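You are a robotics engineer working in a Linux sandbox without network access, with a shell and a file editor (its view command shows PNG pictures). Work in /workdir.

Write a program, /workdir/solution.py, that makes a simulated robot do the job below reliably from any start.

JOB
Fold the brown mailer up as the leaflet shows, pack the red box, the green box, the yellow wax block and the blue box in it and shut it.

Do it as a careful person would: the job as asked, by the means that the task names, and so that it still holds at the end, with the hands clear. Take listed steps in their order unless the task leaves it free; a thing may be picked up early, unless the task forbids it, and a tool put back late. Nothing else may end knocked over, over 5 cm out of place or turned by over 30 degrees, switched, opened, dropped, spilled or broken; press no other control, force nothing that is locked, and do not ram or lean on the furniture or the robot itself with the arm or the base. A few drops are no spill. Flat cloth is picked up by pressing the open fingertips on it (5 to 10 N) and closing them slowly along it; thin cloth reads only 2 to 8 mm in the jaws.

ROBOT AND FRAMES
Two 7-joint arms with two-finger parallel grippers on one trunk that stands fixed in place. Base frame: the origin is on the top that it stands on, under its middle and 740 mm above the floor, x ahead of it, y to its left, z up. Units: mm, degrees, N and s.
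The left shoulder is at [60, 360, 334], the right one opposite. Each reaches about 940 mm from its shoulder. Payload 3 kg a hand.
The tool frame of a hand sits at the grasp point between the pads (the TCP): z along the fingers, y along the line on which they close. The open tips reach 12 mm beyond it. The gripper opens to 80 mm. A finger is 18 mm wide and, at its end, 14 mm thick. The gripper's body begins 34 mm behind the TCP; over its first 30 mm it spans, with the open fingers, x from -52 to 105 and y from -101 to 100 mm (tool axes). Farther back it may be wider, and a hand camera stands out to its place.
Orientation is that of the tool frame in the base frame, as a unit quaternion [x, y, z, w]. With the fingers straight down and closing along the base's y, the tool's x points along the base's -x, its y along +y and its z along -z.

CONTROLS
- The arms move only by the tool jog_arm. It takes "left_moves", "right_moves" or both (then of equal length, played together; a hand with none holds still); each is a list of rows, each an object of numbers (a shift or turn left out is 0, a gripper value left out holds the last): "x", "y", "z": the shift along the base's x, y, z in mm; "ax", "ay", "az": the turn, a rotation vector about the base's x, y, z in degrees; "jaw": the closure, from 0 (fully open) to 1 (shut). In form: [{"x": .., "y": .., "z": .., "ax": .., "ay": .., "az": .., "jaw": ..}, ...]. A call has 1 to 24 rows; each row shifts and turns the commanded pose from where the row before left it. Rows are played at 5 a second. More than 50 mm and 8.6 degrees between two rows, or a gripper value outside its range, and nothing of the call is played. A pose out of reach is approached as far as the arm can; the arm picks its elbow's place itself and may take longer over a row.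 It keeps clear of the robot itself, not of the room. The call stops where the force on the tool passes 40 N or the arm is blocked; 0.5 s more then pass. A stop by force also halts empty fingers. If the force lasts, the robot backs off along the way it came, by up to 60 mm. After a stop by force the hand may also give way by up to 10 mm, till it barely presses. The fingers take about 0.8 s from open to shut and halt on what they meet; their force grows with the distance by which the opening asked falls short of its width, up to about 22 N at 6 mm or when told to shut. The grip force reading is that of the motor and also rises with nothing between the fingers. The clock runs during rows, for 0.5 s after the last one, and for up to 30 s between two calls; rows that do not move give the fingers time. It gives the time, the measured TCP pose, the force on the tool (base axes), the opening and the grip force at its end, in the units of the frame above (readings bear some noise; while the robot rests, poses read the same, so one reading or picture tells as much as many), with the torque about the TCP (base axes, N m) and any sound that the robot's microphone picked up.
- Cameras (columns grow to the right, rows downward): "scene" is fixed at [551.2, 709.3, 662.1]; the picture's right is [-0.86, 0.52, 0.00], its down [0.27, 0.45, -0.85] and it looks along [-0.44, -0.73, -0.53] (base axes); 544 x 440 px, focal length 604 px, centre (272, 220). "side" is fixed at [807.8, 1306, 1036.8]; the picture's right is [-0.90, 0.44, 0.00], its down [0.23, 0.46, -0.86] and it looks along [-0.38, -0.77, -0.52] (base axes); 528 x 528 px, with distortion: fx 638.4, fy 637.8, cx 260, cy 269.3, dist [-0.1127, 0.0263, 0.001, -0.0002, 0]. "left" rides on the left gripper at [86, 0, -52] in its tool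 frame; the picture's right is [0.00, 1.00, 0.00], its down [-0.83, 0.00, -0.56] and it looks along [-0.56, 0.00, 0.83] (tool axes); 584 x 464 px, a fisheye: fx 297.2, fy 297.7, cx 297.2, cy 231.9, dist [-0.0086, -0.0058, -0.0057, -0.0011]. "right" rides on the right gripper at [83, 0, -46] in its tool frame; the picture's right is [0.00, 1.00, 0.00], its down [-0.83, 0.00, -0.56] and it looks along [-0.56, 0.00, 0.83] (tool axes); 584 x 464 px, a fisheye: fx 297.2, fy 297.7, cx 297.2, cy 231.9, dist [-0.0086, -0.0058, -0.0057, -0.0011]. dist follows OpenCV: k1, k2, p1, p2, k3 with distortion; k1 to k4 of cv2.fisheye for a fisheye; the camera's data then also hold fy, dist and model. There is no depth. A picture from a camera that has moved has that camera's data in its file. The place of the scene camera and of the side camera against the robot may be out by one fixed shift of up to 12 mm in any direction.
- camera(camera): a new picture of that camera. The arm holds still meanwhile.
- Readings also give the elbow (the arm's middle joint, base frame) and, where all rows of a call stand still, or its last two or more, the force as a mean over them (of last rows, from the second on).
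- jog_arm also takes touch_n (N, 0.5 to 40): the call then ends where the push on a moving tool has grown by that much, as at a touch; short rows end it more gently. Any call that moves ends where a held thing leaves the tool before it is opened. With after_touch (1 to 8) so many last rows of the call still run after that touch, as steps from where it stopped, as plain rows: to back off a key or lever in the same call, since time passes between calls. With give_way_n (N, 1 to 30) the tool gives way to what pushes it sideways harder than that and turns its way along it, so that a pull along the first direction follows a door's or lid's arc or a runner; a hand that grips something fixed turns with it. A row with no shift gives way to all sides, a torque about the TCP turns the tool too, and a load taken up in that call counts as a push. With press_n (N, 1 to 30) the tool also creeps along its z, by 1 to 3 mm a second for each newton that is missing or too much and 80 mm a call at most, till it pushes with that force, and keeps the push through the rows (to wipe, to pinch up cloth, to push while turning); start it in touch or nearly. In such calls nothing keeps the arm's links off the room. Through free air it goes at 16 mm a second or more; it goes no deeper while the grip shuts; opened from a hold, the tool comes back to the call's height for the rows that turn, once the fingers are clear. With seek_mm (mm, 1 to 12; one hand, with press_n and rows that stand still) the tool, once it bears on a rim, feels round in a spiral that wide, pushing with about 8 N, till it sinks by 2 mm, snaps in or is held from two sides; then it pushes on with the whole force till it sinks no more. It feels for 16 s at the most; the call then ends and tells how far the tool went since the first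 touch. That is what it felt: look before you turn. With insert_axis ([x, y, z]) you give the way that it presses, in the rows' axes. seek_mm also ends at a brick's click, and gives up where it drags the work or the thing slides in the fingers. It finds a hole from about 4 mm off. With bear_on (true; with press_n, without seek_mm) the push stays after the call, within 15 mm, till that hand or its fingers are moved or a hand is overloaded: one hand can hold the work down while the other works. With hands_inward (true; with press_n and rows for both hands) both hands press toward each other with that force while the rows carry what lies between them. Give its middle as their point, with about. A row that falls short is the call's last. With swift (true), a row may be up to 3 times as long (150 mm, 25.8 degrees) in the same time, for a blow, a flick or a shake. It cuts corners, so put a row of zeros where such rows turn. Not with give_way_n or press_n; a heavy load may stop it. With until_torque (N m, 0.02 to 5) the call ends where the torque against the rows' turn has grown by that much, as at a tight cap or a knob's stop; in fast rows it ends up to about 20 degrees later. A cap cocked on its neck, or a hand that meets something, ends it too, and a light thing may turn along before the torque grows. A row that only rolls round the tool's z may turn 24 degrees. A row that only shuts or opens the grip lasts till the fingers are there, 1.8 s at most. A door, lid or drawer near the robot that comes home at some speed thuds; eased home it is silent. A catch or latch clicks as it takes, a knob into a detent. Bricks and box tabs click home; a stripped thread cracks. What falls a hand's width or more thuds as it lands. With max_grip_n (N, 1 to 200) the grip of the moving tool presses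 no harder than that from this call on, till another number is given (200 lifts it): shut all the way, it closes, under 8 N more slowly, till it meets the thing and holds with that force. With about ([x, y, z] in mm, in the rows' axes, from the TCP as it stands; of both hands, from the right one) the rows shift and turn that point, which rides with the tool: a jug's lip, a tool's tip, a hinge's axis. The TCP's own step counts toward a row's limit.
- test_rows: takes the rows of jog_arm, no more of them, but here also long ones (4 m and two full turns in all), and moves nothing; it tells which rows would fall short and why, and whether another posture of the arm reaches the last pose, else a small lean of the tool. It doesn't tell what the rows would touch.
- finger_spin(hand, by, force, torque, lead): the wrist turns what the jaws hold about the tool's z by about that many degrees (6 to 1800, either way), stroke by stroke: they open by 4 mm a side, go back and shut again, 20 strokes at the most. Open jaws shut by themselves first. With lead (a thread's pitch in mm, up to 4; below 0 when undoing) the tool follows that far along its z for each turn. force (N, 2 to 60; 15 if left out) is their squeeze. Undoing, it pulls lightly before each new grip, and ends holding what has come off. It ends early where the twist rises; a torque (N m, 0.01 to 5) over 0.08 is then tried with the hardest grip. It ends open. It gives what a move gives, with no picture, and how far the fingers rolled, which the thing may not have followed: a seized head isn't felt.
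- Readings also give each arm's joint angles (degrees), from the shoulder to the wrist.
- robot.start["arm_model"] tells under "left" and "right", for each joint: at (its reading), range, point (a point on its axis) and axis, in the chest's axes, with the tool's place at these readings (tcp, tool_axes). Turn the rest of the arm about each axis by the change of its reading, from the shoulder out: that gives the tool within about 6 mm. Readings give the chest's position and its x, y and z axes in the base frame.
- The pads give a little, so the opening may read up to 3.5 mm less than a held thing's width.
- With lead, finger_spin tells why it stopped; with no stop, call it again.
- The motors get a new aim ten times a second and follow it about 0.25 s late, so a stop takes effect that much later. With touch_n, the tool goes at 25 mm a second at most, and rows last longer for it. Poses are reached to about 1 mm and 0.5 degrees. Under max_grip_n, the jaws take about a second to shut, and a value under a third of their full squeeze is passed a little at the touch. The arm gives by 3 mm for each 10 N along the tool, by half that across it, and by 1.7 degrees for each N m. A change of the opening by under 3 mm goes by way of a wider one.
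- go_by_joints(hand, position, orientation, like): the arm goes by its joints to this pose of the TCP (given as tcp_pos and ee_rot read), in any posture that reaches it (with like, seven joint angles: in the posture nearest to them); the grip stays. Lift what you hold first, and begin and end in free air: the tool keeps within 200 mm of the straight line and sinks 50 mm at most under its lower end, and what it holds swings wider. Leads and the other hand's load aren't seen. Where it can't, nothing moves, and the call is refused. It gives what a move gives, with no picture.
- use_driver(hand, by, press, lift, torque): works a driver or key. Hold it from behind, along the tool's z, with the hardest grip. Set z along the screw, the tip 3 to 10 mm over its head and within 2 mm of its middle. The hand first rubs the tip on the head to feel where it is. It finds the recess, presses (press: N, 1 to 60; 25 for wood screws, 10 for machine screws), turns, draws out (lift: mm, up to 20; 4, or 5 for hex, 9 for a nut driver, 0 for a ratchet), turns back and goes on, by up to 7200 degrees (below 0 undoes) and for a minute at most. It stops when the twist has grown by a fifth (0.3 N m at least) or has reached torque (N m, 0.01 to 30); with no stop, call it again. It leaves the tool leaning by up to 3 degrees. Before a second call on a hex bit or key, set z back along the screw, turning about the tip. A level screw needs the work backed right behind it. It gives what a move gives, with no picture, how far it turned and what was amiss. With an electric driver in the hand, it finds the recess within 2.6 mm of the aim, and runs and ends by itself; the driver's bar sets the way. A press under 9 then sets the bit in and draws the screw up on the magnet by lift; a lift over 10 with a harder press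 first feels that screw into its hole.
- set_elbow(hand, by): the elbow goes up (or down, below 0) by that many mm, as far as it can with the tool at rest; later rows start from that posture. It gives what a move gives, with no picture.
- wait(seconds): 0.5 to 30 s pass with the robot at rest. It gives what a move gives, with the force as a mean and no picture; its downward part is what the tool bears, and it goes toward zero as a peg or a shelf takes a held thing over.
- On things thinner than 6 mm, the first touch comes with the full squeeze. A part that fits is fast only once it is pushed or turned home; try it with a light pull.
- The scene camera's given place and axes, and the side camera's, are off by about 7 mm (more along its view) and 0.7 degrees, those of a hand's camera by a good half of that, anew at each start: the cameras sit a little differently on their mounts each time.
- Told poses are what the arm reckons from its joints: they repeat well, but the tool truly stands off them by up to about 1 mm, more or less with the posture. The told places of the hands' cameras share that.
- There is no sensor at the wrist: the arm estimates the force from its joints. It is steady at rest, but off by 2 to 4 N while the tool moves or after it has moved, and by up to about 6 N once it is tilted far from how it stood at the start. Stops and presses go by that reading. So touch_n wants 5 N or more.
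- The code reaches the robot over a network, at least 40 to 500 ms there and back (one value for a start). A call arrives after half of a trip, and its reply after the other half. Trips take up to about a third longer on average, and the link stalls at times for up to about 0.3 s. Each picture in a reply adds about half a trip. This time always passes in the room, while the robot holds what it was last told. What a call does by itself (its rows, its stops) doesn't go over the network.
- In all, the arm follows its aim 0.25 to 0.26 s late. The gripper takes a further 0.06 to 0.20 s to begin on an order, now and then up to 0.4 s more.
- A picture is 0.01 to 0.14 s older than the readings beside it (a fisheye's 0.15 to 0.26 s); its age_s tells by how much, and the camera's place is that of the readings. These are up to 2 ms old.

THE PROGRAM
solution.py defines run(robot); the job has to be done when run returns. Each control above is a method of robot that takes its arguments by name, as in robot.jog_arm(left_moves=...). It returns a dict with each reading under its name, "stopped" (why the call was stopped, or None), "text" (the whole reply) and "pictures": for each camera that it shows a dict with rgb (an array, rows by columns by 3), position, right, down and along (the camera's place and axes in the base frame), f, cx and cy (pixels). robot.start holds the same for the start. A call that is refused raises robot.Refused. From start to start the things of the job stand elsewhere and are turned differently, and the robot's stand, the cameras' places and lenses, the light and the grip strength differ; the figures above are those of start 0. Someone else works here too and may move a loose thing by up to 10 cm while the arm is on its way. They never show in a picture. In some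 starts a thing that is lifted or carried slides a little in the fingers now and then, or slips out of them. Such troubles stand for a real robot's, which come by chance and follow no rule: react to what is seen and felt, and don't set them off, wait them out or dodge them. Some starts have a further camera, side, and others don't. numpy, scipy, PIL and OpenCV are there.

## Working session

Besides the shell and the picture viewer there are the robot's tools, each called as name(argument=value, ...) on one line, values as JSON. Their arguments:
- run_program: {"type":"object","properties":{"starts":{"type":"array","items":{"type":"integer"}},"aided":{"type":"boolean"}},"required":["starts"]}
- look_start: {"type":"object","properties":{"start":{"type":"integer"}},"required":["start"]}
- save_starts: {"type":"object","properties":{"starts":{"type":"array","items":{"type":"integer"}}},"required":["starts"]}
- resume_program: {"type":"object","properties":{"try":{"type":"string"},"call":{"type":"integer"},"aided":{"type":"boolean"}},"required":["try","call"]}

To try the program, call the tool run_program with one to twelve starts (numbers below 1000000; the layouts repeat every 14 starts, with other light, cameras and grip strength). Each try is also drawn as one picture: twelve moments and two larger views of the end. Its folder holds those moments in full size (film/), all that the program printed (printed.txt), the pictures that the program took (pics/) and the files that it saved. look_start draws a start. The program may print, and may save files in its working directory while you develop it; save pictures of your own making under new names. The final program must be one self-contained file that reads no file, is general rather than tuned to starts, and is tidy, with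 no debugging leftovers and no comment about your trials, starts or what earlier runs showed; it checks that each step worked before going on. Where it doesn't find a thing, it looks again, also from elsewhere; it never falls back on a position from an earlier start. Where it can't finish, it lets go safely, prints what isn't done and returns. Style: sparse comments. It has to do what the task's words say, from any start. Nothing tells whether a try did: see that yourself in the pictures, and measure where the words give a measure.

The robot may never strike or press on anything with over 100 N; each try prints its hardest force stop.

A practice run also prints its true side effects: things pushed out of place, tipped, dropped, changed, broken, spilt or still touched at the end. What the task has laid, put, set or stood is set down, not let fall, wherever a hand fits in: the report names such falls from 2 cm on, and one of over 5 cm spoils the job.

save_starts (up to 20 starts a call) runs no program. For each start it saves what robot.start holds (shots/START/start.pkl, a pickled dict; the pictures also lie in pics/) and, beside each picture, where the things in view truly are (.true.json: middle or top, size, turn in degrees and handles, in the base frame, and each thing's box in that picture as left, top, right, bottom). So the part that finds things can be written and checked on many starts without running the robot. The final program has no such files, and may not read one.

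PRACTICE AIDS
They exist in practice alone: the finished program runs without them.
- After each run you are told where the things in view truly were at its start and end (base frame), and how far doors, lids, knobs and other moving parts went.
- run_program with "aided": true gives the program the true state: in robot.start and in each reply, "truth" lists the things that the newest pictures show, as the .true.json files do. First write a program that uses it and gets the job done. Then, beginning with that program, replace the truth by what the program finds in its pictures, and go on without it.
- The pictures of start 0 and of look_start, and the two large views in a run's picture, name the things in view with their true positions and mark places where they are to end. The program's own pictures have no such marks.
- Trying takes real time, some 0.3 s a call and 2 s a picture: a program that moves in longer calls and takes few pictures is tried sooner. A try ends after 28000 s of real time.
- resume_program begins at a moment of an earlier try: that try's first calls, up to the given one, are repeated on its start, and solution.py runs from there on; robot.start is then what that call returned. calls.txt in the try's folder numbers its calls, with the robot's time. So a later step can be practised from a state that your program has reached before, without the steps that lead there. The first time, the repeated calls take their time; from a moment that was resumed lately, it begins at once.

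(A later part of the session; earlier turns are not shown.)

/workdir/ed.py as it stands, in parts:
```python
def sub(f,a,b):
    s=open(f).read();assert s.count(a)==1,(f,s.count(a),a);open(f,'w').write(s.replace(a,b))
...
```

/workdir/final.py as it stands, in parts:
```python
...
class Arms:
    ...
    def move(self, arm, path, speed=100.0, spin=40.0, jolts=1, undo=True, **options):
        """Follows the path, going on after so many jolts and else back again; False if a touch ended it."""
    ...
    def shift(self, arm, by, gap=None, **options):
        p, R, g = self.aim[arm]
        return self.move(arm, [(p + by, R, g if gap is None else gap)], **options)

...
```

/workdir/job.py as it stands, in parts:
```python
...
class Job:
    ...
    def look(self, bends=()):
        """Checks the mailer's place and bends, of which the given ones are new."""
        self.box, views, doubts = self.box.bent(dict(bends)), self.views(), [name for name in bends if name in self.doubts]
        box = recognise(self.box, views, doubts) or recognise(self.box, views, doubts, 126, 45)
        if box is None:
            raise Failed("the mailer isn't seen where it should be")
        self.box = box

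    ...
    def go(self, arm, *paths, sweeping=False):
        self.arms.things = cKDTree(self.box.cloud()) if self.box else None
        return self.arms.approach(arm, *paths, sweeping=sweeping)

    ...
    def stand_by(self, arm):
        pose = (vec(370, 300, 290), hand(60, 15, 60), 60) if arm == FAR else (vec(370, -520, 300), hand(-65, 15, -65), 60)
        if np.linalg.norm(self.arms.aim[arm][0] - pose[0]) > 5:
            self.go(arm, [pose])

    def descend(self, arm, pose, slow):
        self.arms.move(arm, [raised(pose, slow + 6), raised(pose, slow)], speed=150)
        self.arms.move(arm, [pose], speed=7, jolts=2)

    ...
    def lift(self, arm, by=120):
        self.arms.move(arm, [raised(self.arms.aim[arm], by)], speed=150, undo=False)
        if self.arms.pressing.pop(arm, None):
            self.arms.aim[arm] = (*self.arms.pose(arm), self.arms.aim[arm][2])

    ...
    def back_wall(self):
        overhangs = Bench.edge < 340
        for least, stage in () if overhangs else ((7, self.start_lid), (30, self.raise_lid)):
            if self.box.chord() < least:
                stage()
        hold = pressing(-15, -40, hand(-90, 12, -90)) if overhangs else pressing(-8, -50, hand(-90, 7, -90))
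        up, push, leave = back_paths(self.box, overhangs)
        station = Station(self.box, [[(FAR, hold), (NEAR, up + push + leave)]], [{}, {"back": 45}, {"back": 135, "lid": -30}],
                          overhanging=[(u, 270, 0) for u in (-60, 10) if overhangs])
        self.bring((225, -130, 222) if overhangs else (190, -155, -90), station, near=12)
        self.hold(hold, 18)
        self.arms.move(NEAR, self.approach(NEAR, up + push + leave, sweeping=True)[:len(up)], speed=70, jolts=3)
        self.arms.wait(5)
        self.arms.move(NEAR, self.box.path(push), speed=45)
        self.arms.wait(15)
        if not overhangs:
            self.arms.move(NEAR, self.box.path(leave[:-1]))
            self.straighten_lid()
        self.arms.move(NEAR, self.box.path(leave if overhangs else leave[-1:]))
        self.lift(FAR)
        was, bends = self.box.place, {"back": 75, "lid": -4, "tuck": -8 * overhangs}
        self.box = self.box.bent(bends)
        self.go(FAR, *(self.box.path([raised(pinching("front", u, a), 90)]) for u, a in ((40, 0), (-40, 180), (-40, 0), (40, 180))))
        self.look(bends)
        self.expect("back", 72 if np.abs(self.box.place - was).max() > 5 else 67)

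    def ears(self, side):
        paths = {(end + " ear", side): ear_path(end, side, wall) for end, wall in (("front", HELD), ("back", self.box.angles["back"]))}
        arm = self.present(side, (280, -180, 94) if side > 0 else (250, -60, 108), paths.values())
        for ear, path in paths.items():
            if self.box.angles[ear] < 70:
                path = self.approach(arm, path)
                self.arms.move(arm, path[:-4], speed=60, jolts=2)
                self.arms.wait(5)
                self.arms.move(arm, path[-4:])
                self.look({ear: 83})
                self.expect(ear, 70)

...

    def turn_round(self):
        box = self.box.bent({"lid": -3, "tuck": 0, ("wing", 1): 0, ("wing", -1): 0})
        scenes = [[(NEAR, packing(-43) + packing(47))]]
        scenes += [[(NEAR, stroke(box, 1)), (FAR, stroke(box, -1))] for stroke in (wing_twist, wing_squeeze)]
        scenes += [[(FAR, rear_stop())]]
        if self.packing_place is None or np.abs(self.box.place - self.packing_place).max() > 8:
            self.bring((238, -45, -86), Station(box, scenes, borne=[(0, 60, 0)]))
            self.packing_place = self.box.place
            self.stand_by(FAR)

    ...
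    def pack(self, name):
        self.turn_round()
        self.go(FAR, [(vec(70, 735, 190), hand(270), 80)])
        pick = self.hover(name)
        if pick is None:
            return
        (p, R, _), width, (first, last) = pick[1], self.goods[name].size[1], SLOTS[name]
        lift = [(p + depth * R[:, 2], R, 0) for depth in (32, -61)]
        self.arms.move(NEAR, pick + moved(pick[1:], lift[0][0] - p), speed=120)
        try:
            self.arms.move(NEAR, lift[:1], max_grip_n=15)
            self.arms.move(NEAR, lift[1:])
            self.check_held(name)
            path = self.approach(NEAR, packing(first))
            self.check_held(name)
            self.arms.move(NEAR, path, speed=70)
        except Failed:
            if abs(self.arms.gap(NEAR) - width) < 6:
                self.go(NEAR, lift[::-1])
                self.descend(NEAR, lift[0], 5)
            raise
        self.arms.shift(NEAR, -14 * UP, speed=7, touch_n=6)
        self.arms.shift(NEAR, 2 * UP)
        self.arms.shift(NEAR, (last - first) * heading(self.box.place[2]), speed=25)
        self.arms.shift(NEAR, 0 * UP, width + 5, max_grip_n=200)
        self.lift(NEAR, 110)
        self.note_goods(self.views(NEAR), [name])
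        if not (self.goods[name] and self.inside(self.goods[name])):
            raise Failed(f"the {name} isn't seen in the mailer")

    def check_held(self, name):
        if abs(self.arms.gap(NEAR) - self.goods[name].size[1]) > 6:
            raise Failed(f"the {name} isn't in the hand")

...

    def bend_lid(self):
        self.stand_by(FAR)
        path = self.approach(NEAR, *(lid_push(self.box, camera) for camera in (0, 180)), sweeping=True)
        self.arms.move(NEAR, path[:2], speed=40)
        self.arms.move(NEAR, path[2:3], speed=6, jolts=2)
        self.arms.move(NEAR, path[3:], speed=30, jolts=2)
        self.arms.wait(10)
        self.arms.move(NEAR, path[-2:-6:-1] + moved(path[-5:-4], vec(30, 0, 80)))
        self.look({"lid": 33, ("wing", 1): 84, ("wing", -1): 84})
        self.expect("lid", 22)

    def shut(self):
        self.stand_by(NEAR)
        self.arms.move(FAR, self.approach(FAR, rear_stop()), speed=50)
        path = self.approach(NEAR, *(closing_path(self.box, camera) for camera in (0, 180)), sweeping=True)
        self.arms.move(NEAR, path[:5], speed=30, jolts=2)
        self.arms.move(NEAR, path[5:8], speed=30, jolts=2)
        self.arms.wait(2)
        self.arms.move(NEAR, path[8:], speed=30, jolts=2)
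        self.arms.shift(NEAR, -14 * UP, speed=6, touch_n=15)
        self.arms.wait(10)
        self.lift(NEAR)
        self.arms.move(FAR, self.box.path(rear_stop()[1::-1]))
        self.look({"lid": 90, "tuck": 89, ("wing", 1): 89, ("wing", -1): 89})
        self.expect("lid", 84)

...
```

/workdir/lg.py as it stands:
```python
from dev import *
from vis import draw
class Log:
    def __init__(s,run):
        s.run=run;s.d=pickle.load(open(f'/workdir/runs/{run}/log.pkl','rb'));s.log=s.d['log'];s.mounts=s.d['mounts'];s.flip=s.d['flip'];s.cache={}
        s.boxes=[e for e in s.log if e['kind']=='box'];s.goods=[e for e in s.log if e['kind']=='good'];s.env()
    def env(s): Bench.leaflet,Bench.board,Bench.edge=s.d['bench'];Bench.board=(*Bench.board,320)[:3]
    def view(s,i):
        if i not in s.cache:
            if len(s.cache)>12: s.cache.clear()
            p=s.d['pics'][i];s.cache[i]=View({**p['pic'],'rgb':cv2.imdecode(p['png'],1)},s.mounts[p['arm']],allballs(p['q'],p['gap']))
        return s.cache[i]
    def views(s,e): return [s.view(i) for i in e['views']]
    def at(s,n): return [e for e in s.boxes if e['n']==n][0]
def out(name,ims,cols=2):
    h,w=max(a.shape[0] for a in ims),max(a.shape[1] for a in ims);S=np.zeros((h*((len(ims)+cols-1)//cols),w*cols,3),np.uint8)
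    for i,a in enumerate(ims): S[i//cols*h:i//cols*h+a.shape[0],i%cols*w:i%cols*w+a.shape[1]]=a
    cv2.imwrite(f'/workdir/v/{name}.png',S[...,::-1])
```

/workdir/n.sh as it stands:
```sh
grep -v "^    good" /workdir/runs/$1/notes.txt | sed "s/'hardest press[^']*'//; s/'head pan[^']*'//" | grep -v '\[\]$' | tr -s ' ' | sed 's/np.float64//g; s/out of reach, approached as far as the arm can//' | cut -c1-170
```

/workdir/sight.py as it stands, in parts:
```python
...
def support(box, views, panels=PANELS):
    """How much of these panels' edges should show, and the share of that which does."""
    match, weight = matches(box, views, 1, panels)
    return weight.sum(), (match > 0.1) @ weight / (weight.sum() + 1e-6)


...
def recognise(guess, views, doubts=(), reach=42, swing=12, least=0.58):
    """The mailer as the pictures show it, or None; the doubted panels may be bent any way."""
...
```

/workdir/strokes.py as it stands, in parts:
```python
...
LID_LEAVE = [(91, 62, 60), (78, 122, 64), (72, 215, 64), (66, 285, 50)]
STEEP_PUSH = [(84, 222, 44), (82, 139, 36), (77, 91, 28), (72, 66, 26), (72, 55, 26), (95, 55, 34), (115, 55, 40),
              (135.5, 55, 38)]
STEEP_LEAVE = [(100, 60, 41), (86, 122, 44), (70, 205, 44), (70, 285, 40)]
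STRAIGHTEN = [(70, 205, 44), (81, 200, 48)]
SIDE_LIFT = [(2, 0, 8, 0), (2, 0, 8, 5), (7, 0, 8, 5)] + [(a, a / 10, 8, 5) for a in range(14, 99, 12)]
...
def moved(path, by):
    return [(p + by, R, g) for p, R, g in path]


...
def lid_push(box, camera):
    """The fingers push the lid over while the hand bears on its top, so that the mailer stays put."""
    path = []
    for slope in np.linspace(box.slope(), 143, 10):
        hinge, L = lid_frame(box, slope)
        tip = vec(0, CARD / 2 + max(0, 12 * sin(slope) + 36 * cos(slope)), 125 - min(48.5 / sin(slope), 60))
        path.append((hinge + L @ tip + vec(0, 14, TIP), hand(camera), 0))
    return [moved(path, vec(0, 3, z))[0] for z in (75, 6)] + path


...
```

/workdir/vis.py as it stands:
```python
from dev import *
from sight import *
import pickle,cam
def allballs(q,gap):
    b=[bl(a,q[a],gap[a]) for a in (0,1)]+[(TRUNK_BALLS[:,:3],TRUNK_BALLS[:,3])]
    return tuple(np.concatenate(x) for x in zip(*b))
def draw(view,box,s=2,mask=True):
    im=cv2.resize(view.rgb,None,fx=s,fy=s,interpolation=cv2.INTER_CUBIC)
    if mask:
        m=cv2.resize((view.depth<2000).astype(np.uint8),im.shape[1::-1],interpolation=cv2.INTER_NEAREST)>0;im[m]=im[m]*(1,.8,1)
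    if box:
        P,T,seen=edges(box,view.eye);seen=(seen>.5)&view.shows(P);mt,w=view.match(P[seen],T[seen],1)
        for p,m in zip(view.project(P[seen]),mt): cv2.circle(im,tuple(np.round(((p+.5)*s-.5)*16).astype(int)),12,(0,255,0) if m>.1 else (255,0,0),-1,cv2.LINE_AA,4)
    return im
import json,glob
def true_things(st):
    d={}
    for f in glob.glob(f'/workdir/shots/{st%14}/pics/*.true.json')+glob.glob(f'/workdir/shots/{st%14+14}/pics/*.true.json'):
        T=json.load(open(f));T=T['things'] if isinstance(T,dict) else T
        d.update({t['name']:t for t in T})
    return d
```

```bash
cd /workdir && cat sight.py
```

```text
from model import *


# ---------------------------------------------------------------- seeing

WAYS = 12
SAGS = {"front": 12, "back": 18, "lid": 9, "tuck": 15, ("wing", 1): 15, ("wing", -1): 15}


def blurred(image, by):
    if by > 3:
        return cv2.pyrUp(blurred(cv2.pyrDown(image), np.sqrt(by ** 2 - 2) / 2), dstsize=image.shape[::-1])
    return cv2.GaussianBlur(image, (0, 0), by)


class View:
    """A hand camera's picture, with its edges by direction and the parts of it that the robot hides."""

    def __init__(self, picture, mount, balls):
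        self.picture, self.mount, self.rgb = picture, mount, picture["rgb"]
        self.size = vec(*self.rgb.shape[1::-1])
        self.focal, self.centre = vec(picture["f"], picture.get("fy", picture["f"])), vec(picture["cx"], picture["cy"])
        self.angles = np.linspace(0, 1.25, 200)
        if picture.get("model") == "fisheye":
            self.radii = self.angles * np.polyval([*picture["dist"][::-1], 1], self.angles ** 2)
        else:
            self.radii = np.tan(self.angles)
        self.mounted()
        self.find_edges()
        columns, rows = np.meshgrid(*(np.arange(2, n + 2, 4) for n in self.size))
        c, r = balls[0] - self.eye, balls[1] + 5
        c, r = (a[np.linalg.norm(c, axis=1) > r + 25] for a in (c, r))
        rays = self.rays(np.stack([columns, rows], -1))
        along = rays.astype(np.float32) @ c.T.astype(np.float32)
        hit = along > np.sqrt((c ** 2).sum(1) - r ** 2)
        self.depth = np.where(hit, along - r / 2, 1e4).min(-1) * (rays @ self.axes[:, 2] > cos(58))
        self.depth[[0, -1]] = self.depth[:, [0, -1]] = 0

    def mounted(self):
        """Applies the mount's error: a shift and a turn in the camera's own axes."""
        axes = np.array([self.picture[k] for k in ("right", "down", "along")]).T
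        self.eye = self.picture["position"] + axes @ self.mount[:3]
        self.axes = axes @ Rot.from_rotvec(self.mount[3:], degrees=True).as_matrix()

    def find_edges(self):
        shade = np.log(cv2.GaussianBlur(self.rgb.astype(np.float32), (0, 0), 0.7) + 25)
        gx, gy = (cv2.Sobel(shade, -1, *d, scale=1 / 8) for d in ((1, 0), (0, 1)))
        slopes = []
        for a in np.arange(WAYS) * 180 / WAYS:
            x, y = np.meshgrid(np.arange(-5, 6), np.arange(-5, 6))
            line = np.exp(-((x * cos(a) + y * sin(a)) / 0.6) ** 2 - ((y * cos(a) - x * sin(a)) / 3.5) ** 2)
            slope = cv2.filter2D(gx * float(cos(a)) + gy * float(sin(a)), -1, line / line.sum())
            slopes.append(np.sqrt((slope ** 2).mean(-1)))
        self.slopes = np.array(slopes)
        sure = self.slopes ** 2 / (self.slopes ** 2 + 0.022 ** 2) * (self.slopes / (self.slopes.max(0) + 1e-6)) ** 3
        self.evidence = np.array([[(blurred(s, blur) - blurred(s, 2 * blur + 4)) * (0.8 + blur / 2) for s in sure]
                                  for blur in (1, 2, 4, 8)], np.float16)

    def project(self, points):
        p = (points - self.eye) @ self.axes
        r = np.hypot(p[..., 0], p[..., 1]) + 1e-9
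        scale = np.interp(np.arctan2(r, p[..., 2]), self.angles, self.radii, right=9) / r
        return self.centre + self.focal * p[..., :2] * scale[..., None]

    def rays(self, pixels):
        p = (pixels - self.centre) / self.focal
        angle = np.interp(np.linalg.norm(p, axis=-1), self.radii, self.angles)[..., None]
        return np.concatenate([unit(p) * np.sin(angle), np.cos(angle)], -1) @ self.axes.T

    def cells(self, pixels):
        column, row = np.moveaxis(np.clip(pixels + 0.5, 0, self.size - 1).astype(int), -1, 0)
        return row, column

    def shows(self, points):
        row, column = self.cells(self.project(points))
        return np.linalg.norm(points - self.eye, axis=-1) < self.depth[row // 4, column // 4]

    def lines(self, points, tangents):
        """Pixels, normals, direction classes and weights of short pieces of edge."""
        pixels = self.project(points)
        along = self.project(points + tangents) - pixels
        normals = unit(along[..., ::-1] * (1, -1))
        way = np.round(np.arctan2(normals[..., 1], normals[..., 0]) * WAYS / np.pi).astype(int) % WAYS
        return pixels, normals, way, np.minimum(np.linalg.norm(along, axis=-1), 1) * self.shows(points)

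    def scale(self, points):
        return self.focal[0] / np.linalg.norm(points - self.eye, axis=-1)

    def match(self, points, tangents, slack):
        """For each piece of edge, how well the picture bears it out within so many mm, and its weight."""
        pixels, _, way, weight = self.lines(points, tangents)
        level = np.digitize(slack * self.scale(points), (1.4, 2.8, 5.6))
        return self.evidence[(level, way, *self.cells(pixels))], weight

    def snap(self, points, tangents, slack):
        """The nearest strong edge across each piece: its pixel, normal and weight."""
        pixels, normals, way, weight = self.lines(points, tangents)
        scale = np.minimum(self.scale(points), 3)
        span = slack * np.maximum(scale, 1)[:, None]
        offsets = np.arange(-2 * span.max() - 1, 2 * span.max() + 1.1, 0.5)
        x, y = np.moveaxis(pixels[:, None] + offsets[:, None] * normals[:, None], -1, 0)
        y = np.clip(y, 2, self.size[1] - 3) + way[:, None] * self.size[1]
        slope = cv2.remap(self.slopes.reshape(-1, self.rgb.shape[1]), x.astype(np.float32), y.astype(np.float32), cv2.INTER_CUBIC)
        left, middle, right = slope[:, :-2], slope[:, 1:-1], slope[:, 2:]
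        merit = ((middle > left) & (middle >= right)) * middle ** 2 / (middle ** 2 + 0.025 ** 2)
        merit = merit * np.exp(-0.5 * (offsets[1:-1] / span) ** 2)
        best = np.arange(len(points)), merit.argmax(1)
        offset = offsets[1:-1][best[1]] + 0.25 * (right - left)[best] / np.maximum((2 * middle - left - right)[best], 1e-4)
        return pixels + np.clip(offset, offsets[0], offsets[-1])[:, None] * normals, normals, weight * merit[best] / (0.8 + 0.2 * scale ** 2)

    @cached_property
    def colours(self):
        """Masks by colour, judged against the bench's wood."""
        r, g, b = np.moveaxis(np.log(cv2.GaussianBlur(self.rgb.astype(np.float32), (0, 0), 1) + 6), -1, 0)
        bench = np.mgrid[-60:300:8, -420:280:8, 0:1].reshape(3, -1).T
        wood = self.cells(self.project(bench[self.shows(bench)]))
        red, yellow, bright = (c - (np.median(c[wood]) if len(wood[0]) > 50 else np.median(c)) for c in (r - g, g - b, g))
        return {"red": (red > 0.22) & (yellow < 0.1), "green": (red < -0.27) & (yellow > -0.36),
                "blue": (yellow < -0.47) & (red > -0.9), "yellow": (yellow > 0.27) & (np.abs(red) < 0.2),
                "white": (yellow < -0.17) & (np.abs(red + 0.12) < 0.15) & (bright > 0.2)}

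    def coloured(self, colour, points):
        return self.colours[colour][self.cells(self.project(points))] & self.shows(points)


PANEL_MAP = np.full((460, 500), -1, np.int32)
for k, panel in enumerate(PANELS.values()):
    cv2.fillPoly(PANEL_MAP, [np.round(np.add(panel[3], (250, 140))).astype(np.int32)], k)


def panel_at(points):
    u, v = np.moveaxis(np.clip(points[..., :2] + (250.5, 140.5), 0, (499, 459)).astype(int), -1, 0)
    return PANEL_MAP[v, u]


def blank_edges():
    """Short pieces of the blank's cuts, creases and slots: panel, hinged panel, point, tangent and the cut's normal."""
    rings, pieces = [np.array(panel[3], np.float32) for panel in PANELS.values()], []
    for k, (name, ring) in enumerate(zip(PANELS, rings)):
        for a, b in zip(ring, np.roll(ring, -1, 0)):
            n, t = max(1, round(np.linalg.norm(b - a) / 9)), unit(b - a)
            out = vec(t[1], -t[0])
            for p in a + np.outer((np.arange(n) + 0.5) / n, b - a):
                beside = [j for j, other in enumerate(rings) if cv2.pointPolygonTest(other, tuple(p + 0.7 * out), False) > 0]
                if beside:
                    pieces += [(k, max(k, *beside), *(p - inset * out), w, *t, 0, 0, 0, 0)
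                               for inset, w in ((0, -CARD / 2), (2, CARD / 2)) if w < 0 or name[0] != "rim"]
                elif name != "front" or abs(p[0]) > 12:
                    pieces += [(k, 0, *p, w, *t, 0, *out, 0) for w in (CARD / 2, -CARD / 2)]
    pieces += [(0, 0, s * u, e * v, CARD / 2, 0, 1, 0, 0, 0, 0)
               for s in (1, -1) for e in (1, -1) for u in (94.5, 99) for v in (24, 30, 37, 43)]
    pieces = np.array(pieces)
    return *pieces[:, :2].T.astype(int), pieces[:, 2:5], pieces[:, 5:8], pieces[:, 8:]


EDGE_PANEL, EDGE_HINGE, EDGE_POINT, EDGE_TANGENT, EDGE_CUT = blank_edges()


def edges(box, eye=None, panels=PANELS):
    """The mailer's pieces of edge as points and tangents, and how well each should show from the eye."""
    R, t = map(np.array, zip(*box.frames().values()))
    points, tangents = (np.einsum("nij,nj->ni", R[EDGE_PANEL], a) for a in (EDGE_POINT, EDGE_TANGENT))
    points += t[EDGE_PANEL]
    if eye is None:
        return points, tangents, None
    eyes, ends = (eye - t)[:, None] @ R, (points - t[:, None]) @ R
    sight = unit(eyes[EDGE_PANEL, 0] - EDGE_POINT)
    facing = (sight[:, 2] * EDGE_POINT[:, 2] > 0) | ((sight * EDGE_CUT).sum(1) > 0.3)
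    f = eyes[..., 2] / (eyes[..., 2] - ends[..., 2] + 1e-9)
    each = np.arange(len(R))[:, None]
    hidden = ((panel_at(eyes + f[..., None] * (ends - eyes)) == each) & (each != EDGE_PANEL) & (f > 0) & (f < 1)).any(0)
    sharp = np.clip(np.abs([90, *list(box.angles.values())[1:]]) / 30, 0.25, 1)
    return points, tangents, sharp[EDGE_HINGE] * (facing & ~hidden & np.array([name in panels for name in PANELS])[EDGE_PANEL])


def matches(box, views, slack, panels=PANELS):
    found = []
    for view in views:
        points, tangents, due = edges(box, view.eye, panels)
        match, weight = view.match(points[due > 0], tangents[due > 0], slack)
        found.append((match, weight * due[due > 0]))
    return np.concatenate(found, 1)


def score(box, views, slack):
    match, weight = matches(box, views, slack)
    return (match - 0.1) @ weight


def support(box, views, panels=PANELS):
    """How much of these panels' edges should show, and the share of that which does."""
    match, weight = matches(box, views, 1, panels)
    return weight.sum(), (match > 0.1) @ weight / (weight.sum() + 1e-6)


def sag(box, name):
    """How far the panel may have bent unnoticed."""
    return SAGS.get(name, 3) if box.cloud([name])[:, 2].max() > 5 else 0


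def refine(box, views, doubts=(), slacks=(3, 2, 1.5, 1, 1), mounts=()):
    """Draws the mailer's place and bends, and the given camera mounts, onto the pictures' edges."""
    names = list(PANELS)[1:]
    start = np.r_[box.place, [box.angles[name] for name in names], np.zeros(6 * len(mounts))]
    spread = np.r_[20, 20, 8, [3 if name in doubts else 0.05 + sag(box, name) / 12 for name in names],
                   [2.5, 2.5, 6, 0.35, 0.35, 0.35] * len(mounts)]
    x = np.concatenate([start[:3 + len(names)], *mounts])

    def built(x):
        for mount, values in zip(mounts, x[3 + len(names):].reshape(-1, 6)):
            mount[:] = values
        for view in views if mounts else ():
            view.mounted()
        return Mailer(*x[:3], zip(names, x[3:]))

    def misses(x):
        points = edges(built(x))[0]
        return np.concatenate([((view.project(points[seen]) - pixels) * normals).sum(1) * np.sqrt(due * weight) / 2
                               for view, seen, due, pixels, normals, weight in marks] + [(x - start) / spread])

    for slack in slacks:
        marks = []
        for view in views:
            points, tangents, due = edges(built(x), view.eye)
            seen = (due > 0) & view.shows(points)
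            if seen.any():
                marks.append((view, seen, due[seen], *view.snap(points[seen], tangents[seen], slack)))
        miss = misses(x)
        J = np.array([misses(x + step) - miss for step in 0.01 * np.eye(len(x))]).T / 0.01
        x = x - np.linalg.solve(J.T @ J, J.T @ miss)
    return built(x)


def search(box, views, reach, swing, panels):
    """The likeliest places of these panels within so many mm and degrees of where they are."""
    shifts = np.mgrid[-reach:reach + 1:7.0, -reach:reach + 1:7.0, 0:1].reshape(3, -1).T
    found = []
    for a in np.arange(-swing, swing + 1, 3.0):
        total = 0
        for view in views:
            points, tangents, due = edges(box.put(box.place + (0, 0, a)), view.eye, panels)
            seen = np.flatnonzero(due > 0.5)[::3 + swing // 90]
            match, weight = view.match(points[seen] + shifts[:, None], tangents[seen], 4)
            total = total + ((match - 0.03) * weight).sum(1)
        for _ in range(2):
            found.append((total.max(), box.place + shifts[total.argmax()] + (0, 0, a)))
            total[np.abs(shifts - shifts[total.argmax()]).max(1) < 15] = -99
    return [box.put(place) for _, place in sorted(found, key=lambda option: -option[0])[:2 + reach // 40]]


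def recognise(guess, views, doubts=(), reach=42, swing=12, least=0.58):
    """The mailer as the pictures show it, or None; the doubted panels may be bent any way."""
    def merit(box, slack=1):
        off = [(box.angles[name] - guess.angles[name]) / (7 if name in doubts else 2.5) for name in PANELS]
        return score(box, views, slack) - np.log1p(np.square(off + [np.linalg.norm((box.place - guess.place) / (4, 4, 2))])).sum()

    def rebent(box):
        for name in (name for name in PANELS if name in doubts or sag(guess, name) > 3):
            now, child = box.angles[name], {"back": "lid", "lid": "tuck"}.get(name)
            steps = np.arange(-SAGS.get(name, 0), SAGS.get(name, 0) + 1, 3)
            bends = np.arange(0 if PANELS[name][0] == "floor" else -18, 106, 3) if name in doubts else now + steps
            options = [box] + [box.bent({name: bend}) for bend in bends]
            options += [box.bent({name: now + by, child: box.angles[child] - k * by}).put((*box.at(0, ahead * by, 0)[:2], box.place[2]))
                        for by in steps for k, ahead in ((1, 0), (1.6, 0), (1, 2.15 if name == "lid" else 1.1)) if child]
            box = max(options, key=partial(merit, slack=2))
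        return refine(box, views, doubts)

    def steady(name):
        return name is None or name not in (*doubts, "lid") and steady(PANELS[name][0])

    options = [guess] + search(guess, views, reach, swing, PANELS)
    if reach > 100 and any(guess.angles.values()):
        options += search(guess, views, reach, swing, list(filter(steady, PANELS)))
    options = sorted((refine(option, views, doubts) for option in options), key=merit, reverse=True)
    box = options[0]
    while options:
        box = max(box, rebent(options[0]), key=merit)
        due, share = support(box, views)
        options = [option for option in options if np.abs(option.place - options[0].place).max() > 4 and share < 0.7]
    return box if due > 40 and share > least else None


class Block:
    """A box that lies level."""

    def __init__(self, size, middle, yaw):
        self.size, self.middle, self.yaw = vec(*size), vec(*middle), yaw

    def outline(self, eye):
        """Points and tangents of the edges that face the eye, points on its top, and points just beside it."""
        R, half, axes = turn(2, self.yaw), self.size / 2, np.eye(3)
        eye, pieces, beside = (eye - self.middle) @ R, [], []
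        for i, j, k in ((0, 1, 2), (1, 0, 2), (2, 0, 1)):
            for a, b in itertools.product((1, -1), repeat=2):
                line = np.outer(np.arange(4 - half[i], half[i] - 2, 6), axes[i]) + half * (a * axes[j] + b * axes[k])
                facing = int(a * eye[j] > half[j]) + int(b * eye[k] > half[k])
                pieces += [(*p, *axes[i]) for p in line if facing]
                beside += [p + 7 * a * axes[j] for p in line if facing == 1 and k == 2]
        top = [half * (x, y, 1) for x in np.linspace(-0.9, 0.9, 9) for y in (-0.85, -0.3, 0.3, 0.85)]
        points, top, beside = (self.middle + np.array(a)[:, :3] @ R.T for a in (pieces, top, beside))
        return points, np.array(pieces)[:, 3:] @ R.T, top, beside

    def fit(self, view, colour, shifts=np.zeros((1, 3)), slack=0.7):
        """How well the picture's edges and colours bear it out at each of the shifts."""
        points, tangents, top, beside = self.outline(view.eye)
        match, weight = view.match(points + shifts[:, None], tangents, slack)
        merit = (match * weight).sum(1) / (weight.sum(1) + 0.15 * len(points))
        if colour:
            merit += (view.coloured(colour, top + shifts[:, None]).mean(1)
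                      - 2 * view.coloured(colour, beside + shifts[:, None]).mean(1)) / 2
        return merit

    def refined(self, view):
        x = start = np.r_[self.middle, self.yaw]
        for span in (3, 2, 1.5, 1, 1):
            points, tangents = Block(self.size, x[:3], x[3]).outline(view.eye)[:2]
            pixels, normals, weight = view.snap(points, tangents, span)
            moves = [0, *np.eye(3), np.radians(np.cross(UP, points - x[:3]))]
            miss, *J = (((view.project(points + move) - pixels) * normals).sum(1) * np.sqrt(weight) / 2 for move in moves)
            prior = 1 / vec(20, 20, 0.3, 10)
            J, miss = np.r_[(J - miss).T, np.diag(prior)], np.r_[miss, prior * (x - start)]
            x = x - np.linalg.solve(J.T @ J, J.T @ miss)
        return Block(self.size, x[:3], x[3])


def best_block(view, guesses, reach, colour=None):
    """The block that fits best within reach of the guesses, turned any way, and how well it fits."""
    shifts, found = np.mgrid[-reach:reach:4.0, -reach:reach:4.0, 0:1].reshape(3, -1).T, []
    for (size, middle), yaw in itertools.product(guesses, range(0, 180, 6)):
        merit = Block(size, middle, yaw).fit(view, colour, shifts, 2)
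        found.append((merit.max(), Block(size, middle + shifts[merit.argmax()], yaw)))
    blocks = [block.refined(view) for _, block in sorted(found, key=lambda option: -option[0])[:6]]
    return max(((block.fit(view, colour)[0] + (block.middle - block.size / 2)[2] / 400, block) for block in blocks), key=lambda option: option[0])


def find_good(view, name):
    """The thing of that name, lying flat or on its long side on the board or the bench, if it shows."""
    colour, (length, width, height), found = name.split()[0], GOODS[name], [(0.4, None)]
    mask = view.colours[colour] & (cv2.resize(view.depth, view.rgb.shape[1::-1], interpolation=cv2.INTER_NEAREST) > 1e3)
    mask = cv2.morphologyEx(mask.astype(np.uint8), cv2.MORPH_CLOSE, np.ones((5, 5)))
    for contour in cv2.findContours(cv2.morphologyEx(mask, cv2.MORPH_OPEN, np.ones((3, 3))), cv2.RETR_EXTERNAL, cv2.CHAIN_APPROX_SIMPLE)[0]:
        rays = view.rays(cv2.convexHull(contour)[:, 0].astype(float))
        if rays[:, 2].max() > -0.35:
            continue
        ring = view.eye + rays * (20 - view.eye[2]) / rays[:, 2:]
        (x, y), sides, _ = cv2.minAreaRect(ring[:, :2].astype(np.float32))
        if 0.15 < np.prod(sides) / (length * width) < 3 and abs(y) < 340 and -80 < x < min(Bench.edge, 400):
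            guesses = [(size, vec(x, y, z + size[2] / 2)) for size in ((length, width, height), (length, height, width))
                       for z in (CARD / 2, BOARD[2])]
            found.append(best_block(view, guesses, 20, colour))
    return max(found, key=lambda option: option[0])


def survey_leaflet(views):
    """Finds the foot of the leaflet, if that stands ahead."""
    points = np.moveaxis(np.mgrid[250:520:2, -450:300:2, 0:1][..., 0], 0, -1)
    white = np.any([view.coloured("white", points) for view in views], 0).astype(np.uint8)
    Bench.edge = 700.0
    for contour in cv2.findContours(cv2.morphologyEx(white, cv2.MORPH_CLOSE, np.ones((5, 5))), cv2.RETR_EXTERNAL, cv2.CHAIN_APPROX_SIMPLE)[0]:
        ring = points[tuple(cv2.approxPolyDP(cv2.convexHull(contour), 3, True)[:, 0, ::-1].T)]
        for a, b in zip(ring, np.roll(ring, -1, 0)):
            x, y, _ = (a + b) / 2
            if abs(b[1] - a[1]) > 330 and np.cross(b - a, ring.mean(0) - a)[2] * (b[1] - a[1]) < 0:
                Bench.leaflet = x, y, np.degrees(np.arctan((a[0] - b[0]) / (b[1] - a[1])))
                return True
    return False


def survey_edge(views):
    """Finds the bench's edge ahead, in pictures taken from over the bench."""
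    points = np.moveaxis(np.mgrid[260:380:1.0, -450:60:6, 0:1][..., 0], 0, -1)
    merit = sum(np.multiply(*view.match(points, vec(0, 1, 0), 1)).sum(1) for view in views)
    if merit.max() < 60:
        raise Failed("neither the leaflet nor the bench's edge is seen ahead")
    Bench.edge = points[merit.argmax(), 0, 0]


def survey_board(view, goods):
    """Finds the edge of the board under the goods."""
    middles = [block.middle for block in goods.values() if block]
    if middles:
        merit, board = best_block(view, [(BOARD, vec(*np.median(middles, 0)[:2], BOARD[2] / 2))], 60)
        if merit > 0.2 and abs(wrap(board.yaw, 180)) < 30:
            yaw = wrap(board.yaw, 180)
            (x, y, _), slope = board.middle + turn(2, yaw) @ (board.size * FLIP / 2), np.tan(np.radians(yaw))
            Bench.board = y - slope * x, slope, x + 8
```

```bash
cd /workdir && python3 - <<'E'
from lg import *
for r in ['078_start43','076_start40','078_start33','078_start35']:
    L=Log(r)
    for e in L.boxes:
        if e['tag'].startswith('approach/pack'):
            V=L.views(e);b=recognise(e['guess'],V,e['doubts'],least=0);t=e['true']
            print(r,e['n'],b and (b.place-t.place,np.round(support(b,V),2).tolist()),[np.round(support(t,[v]),2).tolist() for v in V])
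L=Log('078_start43');e=L.at(585);V=L.views(e)
out('s',[draw(v,e['true'],1,False) for v in V]+[draw(V[0],e['true'],1,True)],3)
E
```

```text
078_start43 585 (array([ 1.6, -0.8,  0.2]), [291.76, 0.57]) [[292.92, 0.54], [0.0, 0.0]]
078_start43 586 (array([ 1.6, -0.8,  0.2]), [291.76, 0.57]) [[292.92, 0.54], [0.0, 0.0]]
078_start43 631 (array([ 1.4, -1. ,  0.1]), [346.19, 0.72]) [[347.25, 0.55], [0.0, 0.0]]
078_start43 653 (array([ 1.2, -0.9,  0.1]), [350.72, 0.7]) [[348.86, 0.54], [0.0, 0.0]]
078_start43 674 (array([ 1.1,  0.1, -0. ]), [291.04, 0.69]) [[293.88, 0.58], [0.0, 0.0]]
076_start40 627 (array([-0.8, -0.8, -0.2]), [295.6, 0.61]) [[293.02, 0.65], [0.0, 0.0]]
076_start40 650 (array([-0.7, -0.8, -0.1]), [348.32, 0.61]) [[336.42, 0.62], [0.0, 0.0]]
076_start40 673 (array([-0.7, -0.6, -0.1]), [338.36, 0.67]) [[335.38, 0.65], [0.0, 0.0]]
076_start40 695 (array([-0.7,  0.6, -0.3]), [298.77, 0.67]) [[298.99, 0.62], [0.0, 0.0]]
078_start33 373 (array([ 0.5, -0.4,  0.2]), [302.43, 0.72]) [[302.4, 0.74], [0.0, 0.0]]
078_start33 396 (array([ 1.2, -0.6,  0.2]), [340.67, 0.82]) [[334.94, 0.73], [0.0, 0.0]]
078_start33 419 (array([ 1.1, -0.6,  0.1]), [334.08, 0.73]) [[334.05, 0.62], [0.0, 0.0]]
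078_start33 442 (array([ 1.3, -0.2,  0. ]), [299.72, 0.74]) [[300.8, 0.66], [0.0, 0.0]]
078_start35 388 (array([0.3, 0.4, 0.2]), [304.99, 0.69]) [[298.28, 0.69], [0.0, 0.0]]
078_start35 412 (array([-0.1, -0.4,  0.2]), [345.7, 0.78]) [[340.44, 0.73], [0.0, 0.0]]
078_start35 435 (array([ 0.2, -0.6,  0.3]), [347.56, 0.77]) [[339.48, 0.74], [0.0, 0.0]]
078_start35 457 (array([ 0.1, -0.6,  0.2]), [293.82, 0.7]) [[294.56, 0.69], [0.0, 0.0]]
```

View /workdir/v/s.png

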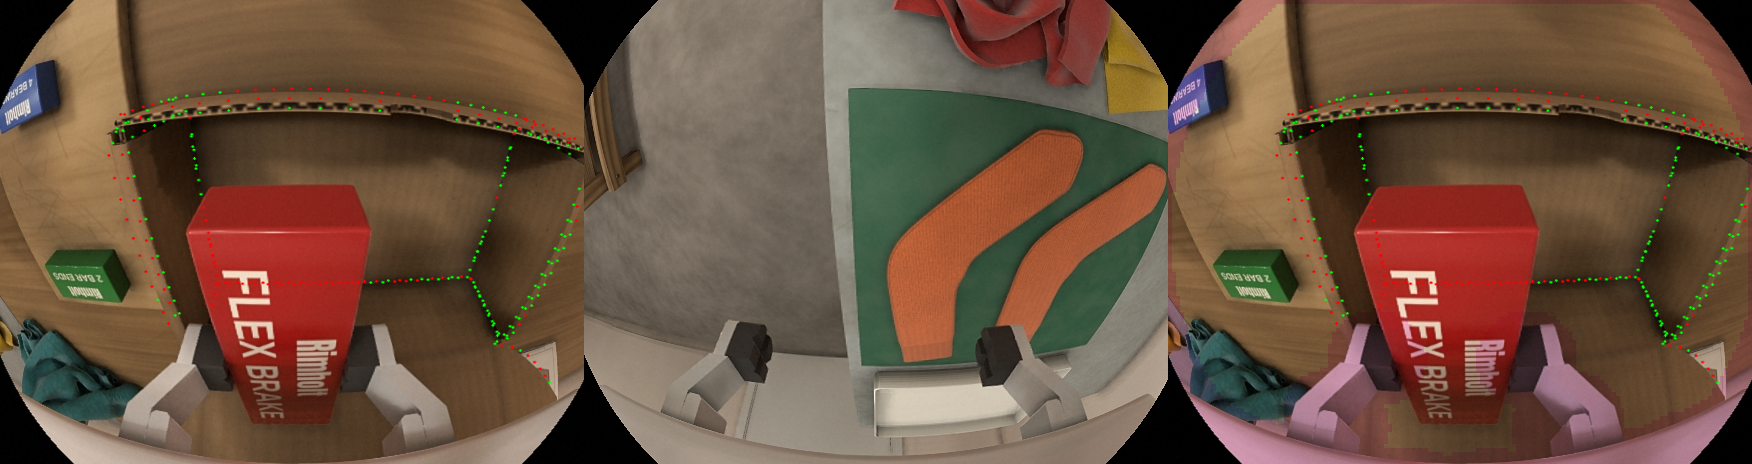

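```bash
cd /workdir && for r in 076_start40 076_start29 076_start32 075_start15 075_start18 075_start26; do echo $r; ./n.sh $r | sed -n '/== raising the back/,/== raising the front/p' | grep "held\|back_wall \[\|force" | grep -v "drag\|approach" | cut -c1-110 | tail -n +5 | head -14; done; echo; ./n.sh 076_start40 | sed -n '/== raising the front/,$p' | grep " lid=" | cut -c1-120; echo;  ./n.sh 078_start33 | grep " lid=" | cut -c1-120
```

```text
076_start40
#146 t280 held [ 189. -157. -87.] tilt1 back=88 lid=17
 ! 149 jog_arm ['stopped in row 7 (left hand): force at 40 N']
#153 t314 held [ 176. -158. -87.] back=123 lid=-27
#161 t331 held [ 176. -158. -87.] back=72 lid=25
#170 t343 back_wall [ 176. -158. -87.] back=68 lid=3
#206 t414 held [ 176. -159. -87.] back=87 lid=20
#211 t445 held [ 176. -159. -87.] back=135 lid=-38
#219 t462 held [ 176. -159. -87.] back=85 lid=13 tuck=-0
#229 t474 back_wall [ 176. -159. -87.] back=77 lid=2
076_start29
#98 t206 start_lid/back_wall [ 114. -174. -98.] back=16 lid=6 tuck=1
#141 t282 held [ 145. -168. -99.] back=74 lid=20
#147 t287 raise_lid/back_wall [ 145. -168. -99.] back=34 lid=9
#177 t342 held [ 201. -175. -99.] tilt1 back=89 lid=17
#182 t373 held [ 200. -176. -99.] back=135 lid=-32 be-=-2
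#190 t390 held [ 200. -176. -99.] back=85 lid=12
#199 t402 back_wall [ 199. -176. -99.] back=77 lid=2
076_start32
#131 t242 raise_lid/back_wall [ 123. -143. -94.] back=33 lid=9
#162 t297 held [ 194. -157. -94.] tilt1 back=87 lid=20
 ! 165 jog_arm [, 'stopped in row 9 (left hand): force at 42 N']
 ! 167 jog_arm ['the right wrist leant on something, up to 4 N', , 'stopped in row 6 (right hand): force at 40
 ! 169 jog_arm [, 'stopped in row 10 (left hand): force at 57 N']
 ! 171 jog_arm [, 'stopped in row 5 (left hand): force at 47 N']
WITHDRAW the left arm stopped in row 5 (left hand): the force on the tool passed its limit at 47 N (the readin
#222 t425 held [ 185. -162. -94.] back=58 lid=58 tuck=2
 ! 225 jog_arm [, 'stopped in row 12 (right hand): force at 40 N']
 ! 227 jog_arm ['the right wrist leant on something, up to 5 N', , 'stopped in row 5 (right hand): force at 40
 ! 229 jog_arm ['the right wrist leant on something, up to 7 N', , 'stopped in row 5 (right hand): force at 40
 ! 231 jog_arm ['the right wrist leant on something, up to 4 N', , 'stopped in row 5 (right hand): force at 40
WITHDRAW the left arm stopped in row 5 (right hand): the force on the tool passed its limit at 40 N (the readi
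075_start15
#118 t232 raise_lid/back_wall [ 165. -176. -100.] back=35 lid=8
#147 t286 held [ 202. -178. -99.] tilt1 back=90 lid=15
#152 t317 held [ 199. -178. -99.] back=133 lid=-30
 ! 158 jog_arm ['stopped in row 9 (right hand): force at 40 N']
#162 t338 held [ 208. -180. -99.] back=92 lid=11
#171 t350 back_wall [ 208. -180. -99.] back=75 lid=2
075_start18
#128 t288 held [ 121. -125. -95.] back=80 lid=11
#134 t294 raise_lid/back_wall [ 121. -125. -95.] back=37 lid=3
#166 t361 held [ 184. -151. -94.] tilt1 back=94 lid=9
#171 t394 held [ 182. -151. -94.] back=134 lid=-40
#179 t414 held [ 180. -151. -95.] back=85 lid=16 tuck=-8
#188 t427 back_wall [ 181. -151. -95.] back=77 lid=2 tuck=-0
075_start26
#127 t290 held [ 68. -152. -86.] 
#133 t294 start_lid/back_wall [ 68. -152. -86.] 
#175 t398 held [ 66. -154. -86.] back=51 lid=17 tuck=4
#181 t402 start_lid/back_wall [ 66. -153. -86.] back=18 lid=3 tuck=1
#210 t466 held [ 126. -153. -86.] back=78 lid=14
#216 t471 raise_lid/back_wall [ 126. -153. -86.] back=36 lid=5
#246 t532 held [ 183. -157. -86.] tilt1 back=92 lid=13
#251 t563 held [ 180. -158. -86.] back=133 lid=-37
#259 t582 held [ 178. -159. -87.] back=84 lid=17 tuck=-6
#269 t596 back_wall [ 179. -159. -86.] back=76 lid=2 tuck=-0

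 saw [0.2 1.4 0.1] back=5 lid=-8 0.79
#370 t722 steer/bring/present/side_wall [ 279. -180. 94.] back=74 lid=-1
#440 t865 steer/bring/present/side_wall [ 260. -105. 112.] tilt1 back=74 lid=-4 outer+=52
 saw [-0.4 -0.8 -0.4] back=13 lid=6 0.75
#502 t961 find_mailer [261. -92. 108.] back=77 lid=-2 tuck=4 outer+=47 fe-=83 be-=82 outer-=51 rim-=48
 saw [-1.5 -0.6 -0.6] back=12 lid=5 outer-=11 rim-=-19 0.66
#545 t1037 check_roll/first_roll [271. -94. 103.] back=85 lid=-6 wing+=9 outer-=90 rim-=80 inner-=99
#627 t1190 approach/pack [224. -45. -86.] lid=-4
#744 t1362 held [224. -45. -86.] lid=-8 tuck=60
#749 t1366 bend_tuck [224. -46. -86.] lid=-5 tuck=31
#781 t1426 held [222. -46. -85.] lid=-8 wing+=140 wing-=136
#786 t1431 check_wings/squeeze_wings [223. -47. -85.] lid=-5 wing+=81 wing-=79
#800 t1469 held [223. -47. -85.] lid=56 rim+=91 wing+=88 rim-=95 inner-=85 wing-=88
#805 t1473 bend_lid [223. -47. -85.] lid=31 inner+=88 wing+=81 wing-=80
#825 t1510 held [223. -46. -84.] lid=63 tuck=107 wing-=88
#829 t1525 held [216. -46. -85.] back=91 lid=91 tuck=89 rim-=93

#103 t259 held [ 227. -132. 222.] front=83 back=95 lid=9 tuck=2
#107 t285 held [ 226. -132. 222.] back=136 lid=-27 tuck=-12 be-=-4
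#115 t300 back_wall [ 226. -132. 222.] back=78 lid=-2 be-=-1
 saw [-0.3 -0.1 0.2] back=9 lid=-14 tuck=5 0.71
 saw [-0. 0.2 0.2] lid=-5 tuck=5 0.86
 saw [ 0.7 -0.3 0.2] lid=-4 tuck=6 0.85
 saw [ 0.5 -0.2 -0. ] lid=-4 tuck=6 0.82
 saw [0.3 0.5 0.1] lid=-4 tuck=6 0.78
 saw [-0. 0.4 0.2] lid=-4 tuck=6 0.78
 saw [ 0.3 -0.2 0.4] lid=-4 tuck=6 0.8
 saw [ 0.5 0.2 -0.5] back=5 lid=-7 0.77
 saw [-0.8 -1.3 -0.5] back=15 lid=4 0.72
#290 t685 check_roll/first_roll [261. -98. 107.] back=86 lid=-4 rim-=80 inner-=99
 saw [-0.9 2. 0. ] lid=-6 0.75
#338 t772 check_roll/second_roll [ 264. -112. 87.] lid=-2 rim+=79 inner+=100
#491 t1088 held [239. -46. -85.] lid=-8 tuck=60
#496 t1094 bend_tuck [240. -46. -85.] lid=-4 tuck=30
 saw [ 0.8 0.5 -0.4] lid=-5 0.71
#547 t1216 held [241. -46. -85.] lid=54 rim+=94 wing+=88 wing-=88
#552 t1221 bend_lid [240. -46. -85.] lid=30 inner+=86 wing+=81 wing-=83
#572 t1265 held [242. -45. -85.] lid=63 tuck=108 wing-=88
#576 t1282 held [235. -45. -85.] back=91 lid=91 tuck=89
```

```bash
cd /workdir && cat ed.py ma.sh && cat > t.py <<'E'
from ed import *
sub('strokes.py','''STEEP_PUSH = [(84, 222, 44), (82, 139, 36), (77, 91, 28), (72, 66, 26), (72, 55, 26), (95, 55, 34), (115, 55, 40),
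              (135.5, 55, 38)]''','''STEEP_PUSH = [(84, 222, 44), (80, 139, 30), (66, 100, 14), (52, 72, 8), (49, 54, 10), (72, 53, 24), (95, 54, 34),
              (115, 55, 40), (135.5, 55, 38)]''')
sub('strokes.py','(81, 200, 48)]','(85, 200, 48)]')
sub('strokes.py','''    """The fingers push the lid over while the hand bears on its top, so that the mailer stays put."""
    path = []
    for slope in np.linspace(box.slope(), 143, 10):''','''    """The fingers set the lid up, then push it over while the hand bears on its top, so that the mailer stays put."""
    path = []
    for slope in box.slope(), *np.linspace(max(box.slope(), 81), 143, 10):''')
sub('strokes.py','''    return [moved(path, vec(0, 3, z))[0] for z in (75, 6)] + path
''','''    return [moved(path, vec(0, 3, z))[k] for k, z in ((0, 75), (0, 8), (1, 6))] + path[1:]
''')
sub('job.py','''        self.arms.move(NEAR, path[:2], speed=40)
        self.arms.move(NEAR, path[2:3], speed=6, jolts=2)
        self.arms.move(NEAR, path[3:], speed=30, jolts=2)''','''        self.arms.move(NEAR, path[:3], speed=40)
        self.arms.move(NEAR, path[3:4], speed=6, jolts=2)
        self.arms.move(NEAR, path[4:], speed=30, jolts=2)''')
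sub('job.py','self.box.path(push), speed=45)','self.box.path(push), speed=45, jolts=0)')
sub('job.py','self.arms.move(arm, path[:-4], speed=60, jolts=2)','self.arms.move(arm, path[:-4], speed=45, jolts=2)')
sub('job.py','''    def bend_lid(self):
        self.stand_by(FAR)
''','''    def bend_lid(self):
        self.turn_round(30)
        self.stand_by(FAR)
''')
sub('job.py','''    def shut(self):
''','''    def shut(self):
        self.turn_round(40)
''')
sub('job.py','def turn_round(self):','def turn_round(self, slack=8):')
sub('job.py','self.packing_place).max() > 8:','self.packing_place).max() > slack:')
sub('job.py','''                self.go(NEAR, lift[::-1])
                self.descend(NEAR, lift[0], 5)
            raise
''','''                self.put_back(lift[1])
            raise
''')
sub('job.py','''    def check_held(self, name):''','''    def put_back(self, above):
        try:
            self.go(NEAR, [above])
        finally:
            self.arms.shift(NEAR, -self.arms.aim[NEAR][0][2] * UP, speed=15, touch_n=6)

    def check_held(self, name):''')
sub('job.py','''        box = recognise(self.box, views, doubts) or recognise(self.box, views, doubts, 126, 45)
''','''        box = recognise(self.box, views, doubts) or recognise(self.box, views, doubts, 126, 45, unmoved=0.48)
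''')
sub('sight.py','''least=0.58):
    """The mailer as the pictures show it, or None; the doubted panels may be bent any way."""''','''least=0.58, unmoved=1):
    """The mailer as the pictures show it, or None; the doubted panels may be bent any way.

    At least that share of its edges has to show, or the share `unmoved` if it lies where it was guessed.
    """''')
sub('sight.py','''    return box if due > 40 and share > least else None''','''    if (np.abs(box.place - guess.place) < (5, 5, 2)).all():
        least = min(least, unmoved)
    return box if due > 40 and share > least else None''')
E
python3 t.py && time ./ma.sh 1 4 12 2>&1 | tail -30
```

```text
def sub(f,a,b):
    s=open(f).read();assert s.count(a)==1,(f,s.count(a),a);open(f,'w').write(s.replace(a,b))
def block(f,a,b,new):
    s=open(f).read();assert s.count(a)==1,(f,s.count(a),a);i=s.index(a);j=s.index(b,i+1) if b else len(s);open(f,'w').write(s[:i]+new+s[j:])
export OMP_NUM_THREADS=1; mkdir -p mk
echo ${@:-0 1 2 3 4 5 6 7 8 9 10 11 12 13} | tr ' ' '\n' | xargs -P2 -I{} sh -c 'python3 mock.py {} > mk/{}.txt 2>&1'
for L in ${@:-0 1 2 3 4 5 6 7 8 9 10 11 12 13}; do echo "--L$L"; python3 - <<EE
import re
o='';k=0
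for l in open('mk/$L.txt'):
    if l.startswith('=='): k+=1
    elif l.startswith('  station'): o+=f' {k}:'+','.join(re.findall(r'-?\d+',l.split(']')[0]))+'/'+l.split(']')[1].split()[0]
    elif 'took' not in l: o+=f'\n  {k} '+' '.join(l.split())[:150]+'\n'
print(o.replace('\n\n','\n').rstrip())
EE
done
--L1
 2:119,-170,-99/5.5
  2 plan F 0 [ 156.6 -169.9 14.1] 6
  2 plan N 0 [ 294.4 -197.8 216.1] 6
 2:166,-172,-99/10.1 2:201,-170,-99/10.6 3:255,-165,90/7.7
  3 steered [ 200.7 -170. -45.3]
  3 steered [ 235.1 -166.8 84. ]
  3 steered [ 235.1 -166.8 84. ]
 3:263,-165,84/7.7 4:280,-217,88/10.0 6:280,-53,90/7.1 7:260,-105,112/12.0 9:265,-101,88/12.0 10:238,-45,-86/7.4
  19 The mailer is folded, packed and shut.
  19 993.1 454
--L4
 2:66,-110,-96/7.5 2:114,-143,-96/12.0 2:190,-125,-96/7.9
  2 plan N 0 [ 366.5 -118.6 271.2] 7
 3:210,-120,78/7.7
  3 way [([161.0, -171.0, -28.0], 3), ([210.0, -120.0, 78.0], 5)]
  3 steered [ 170.9 -154.5 -44. ]
  3 way [([210.0, -120.0, 78.0], 5)]
  3 Stopped: the left arm finds no free way. Not done: raising the front wall, folding a pair of ears in, raising a side wall, rolling a side wall in, tur
  3 289.3 119
--L12
 2:70,-140,-88/11.1 2:125,-150,-88/12.0 2:205,-170,-88/7.9
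  2 Stopped: the left arm finds no free way. Not done: raising the back wall, raising the front wall, folding a pair of ears in, raising a side wall, roll
  2 179.9 78
real	1m52.791s
user	2m30.651s
sys	0m1.077s
```

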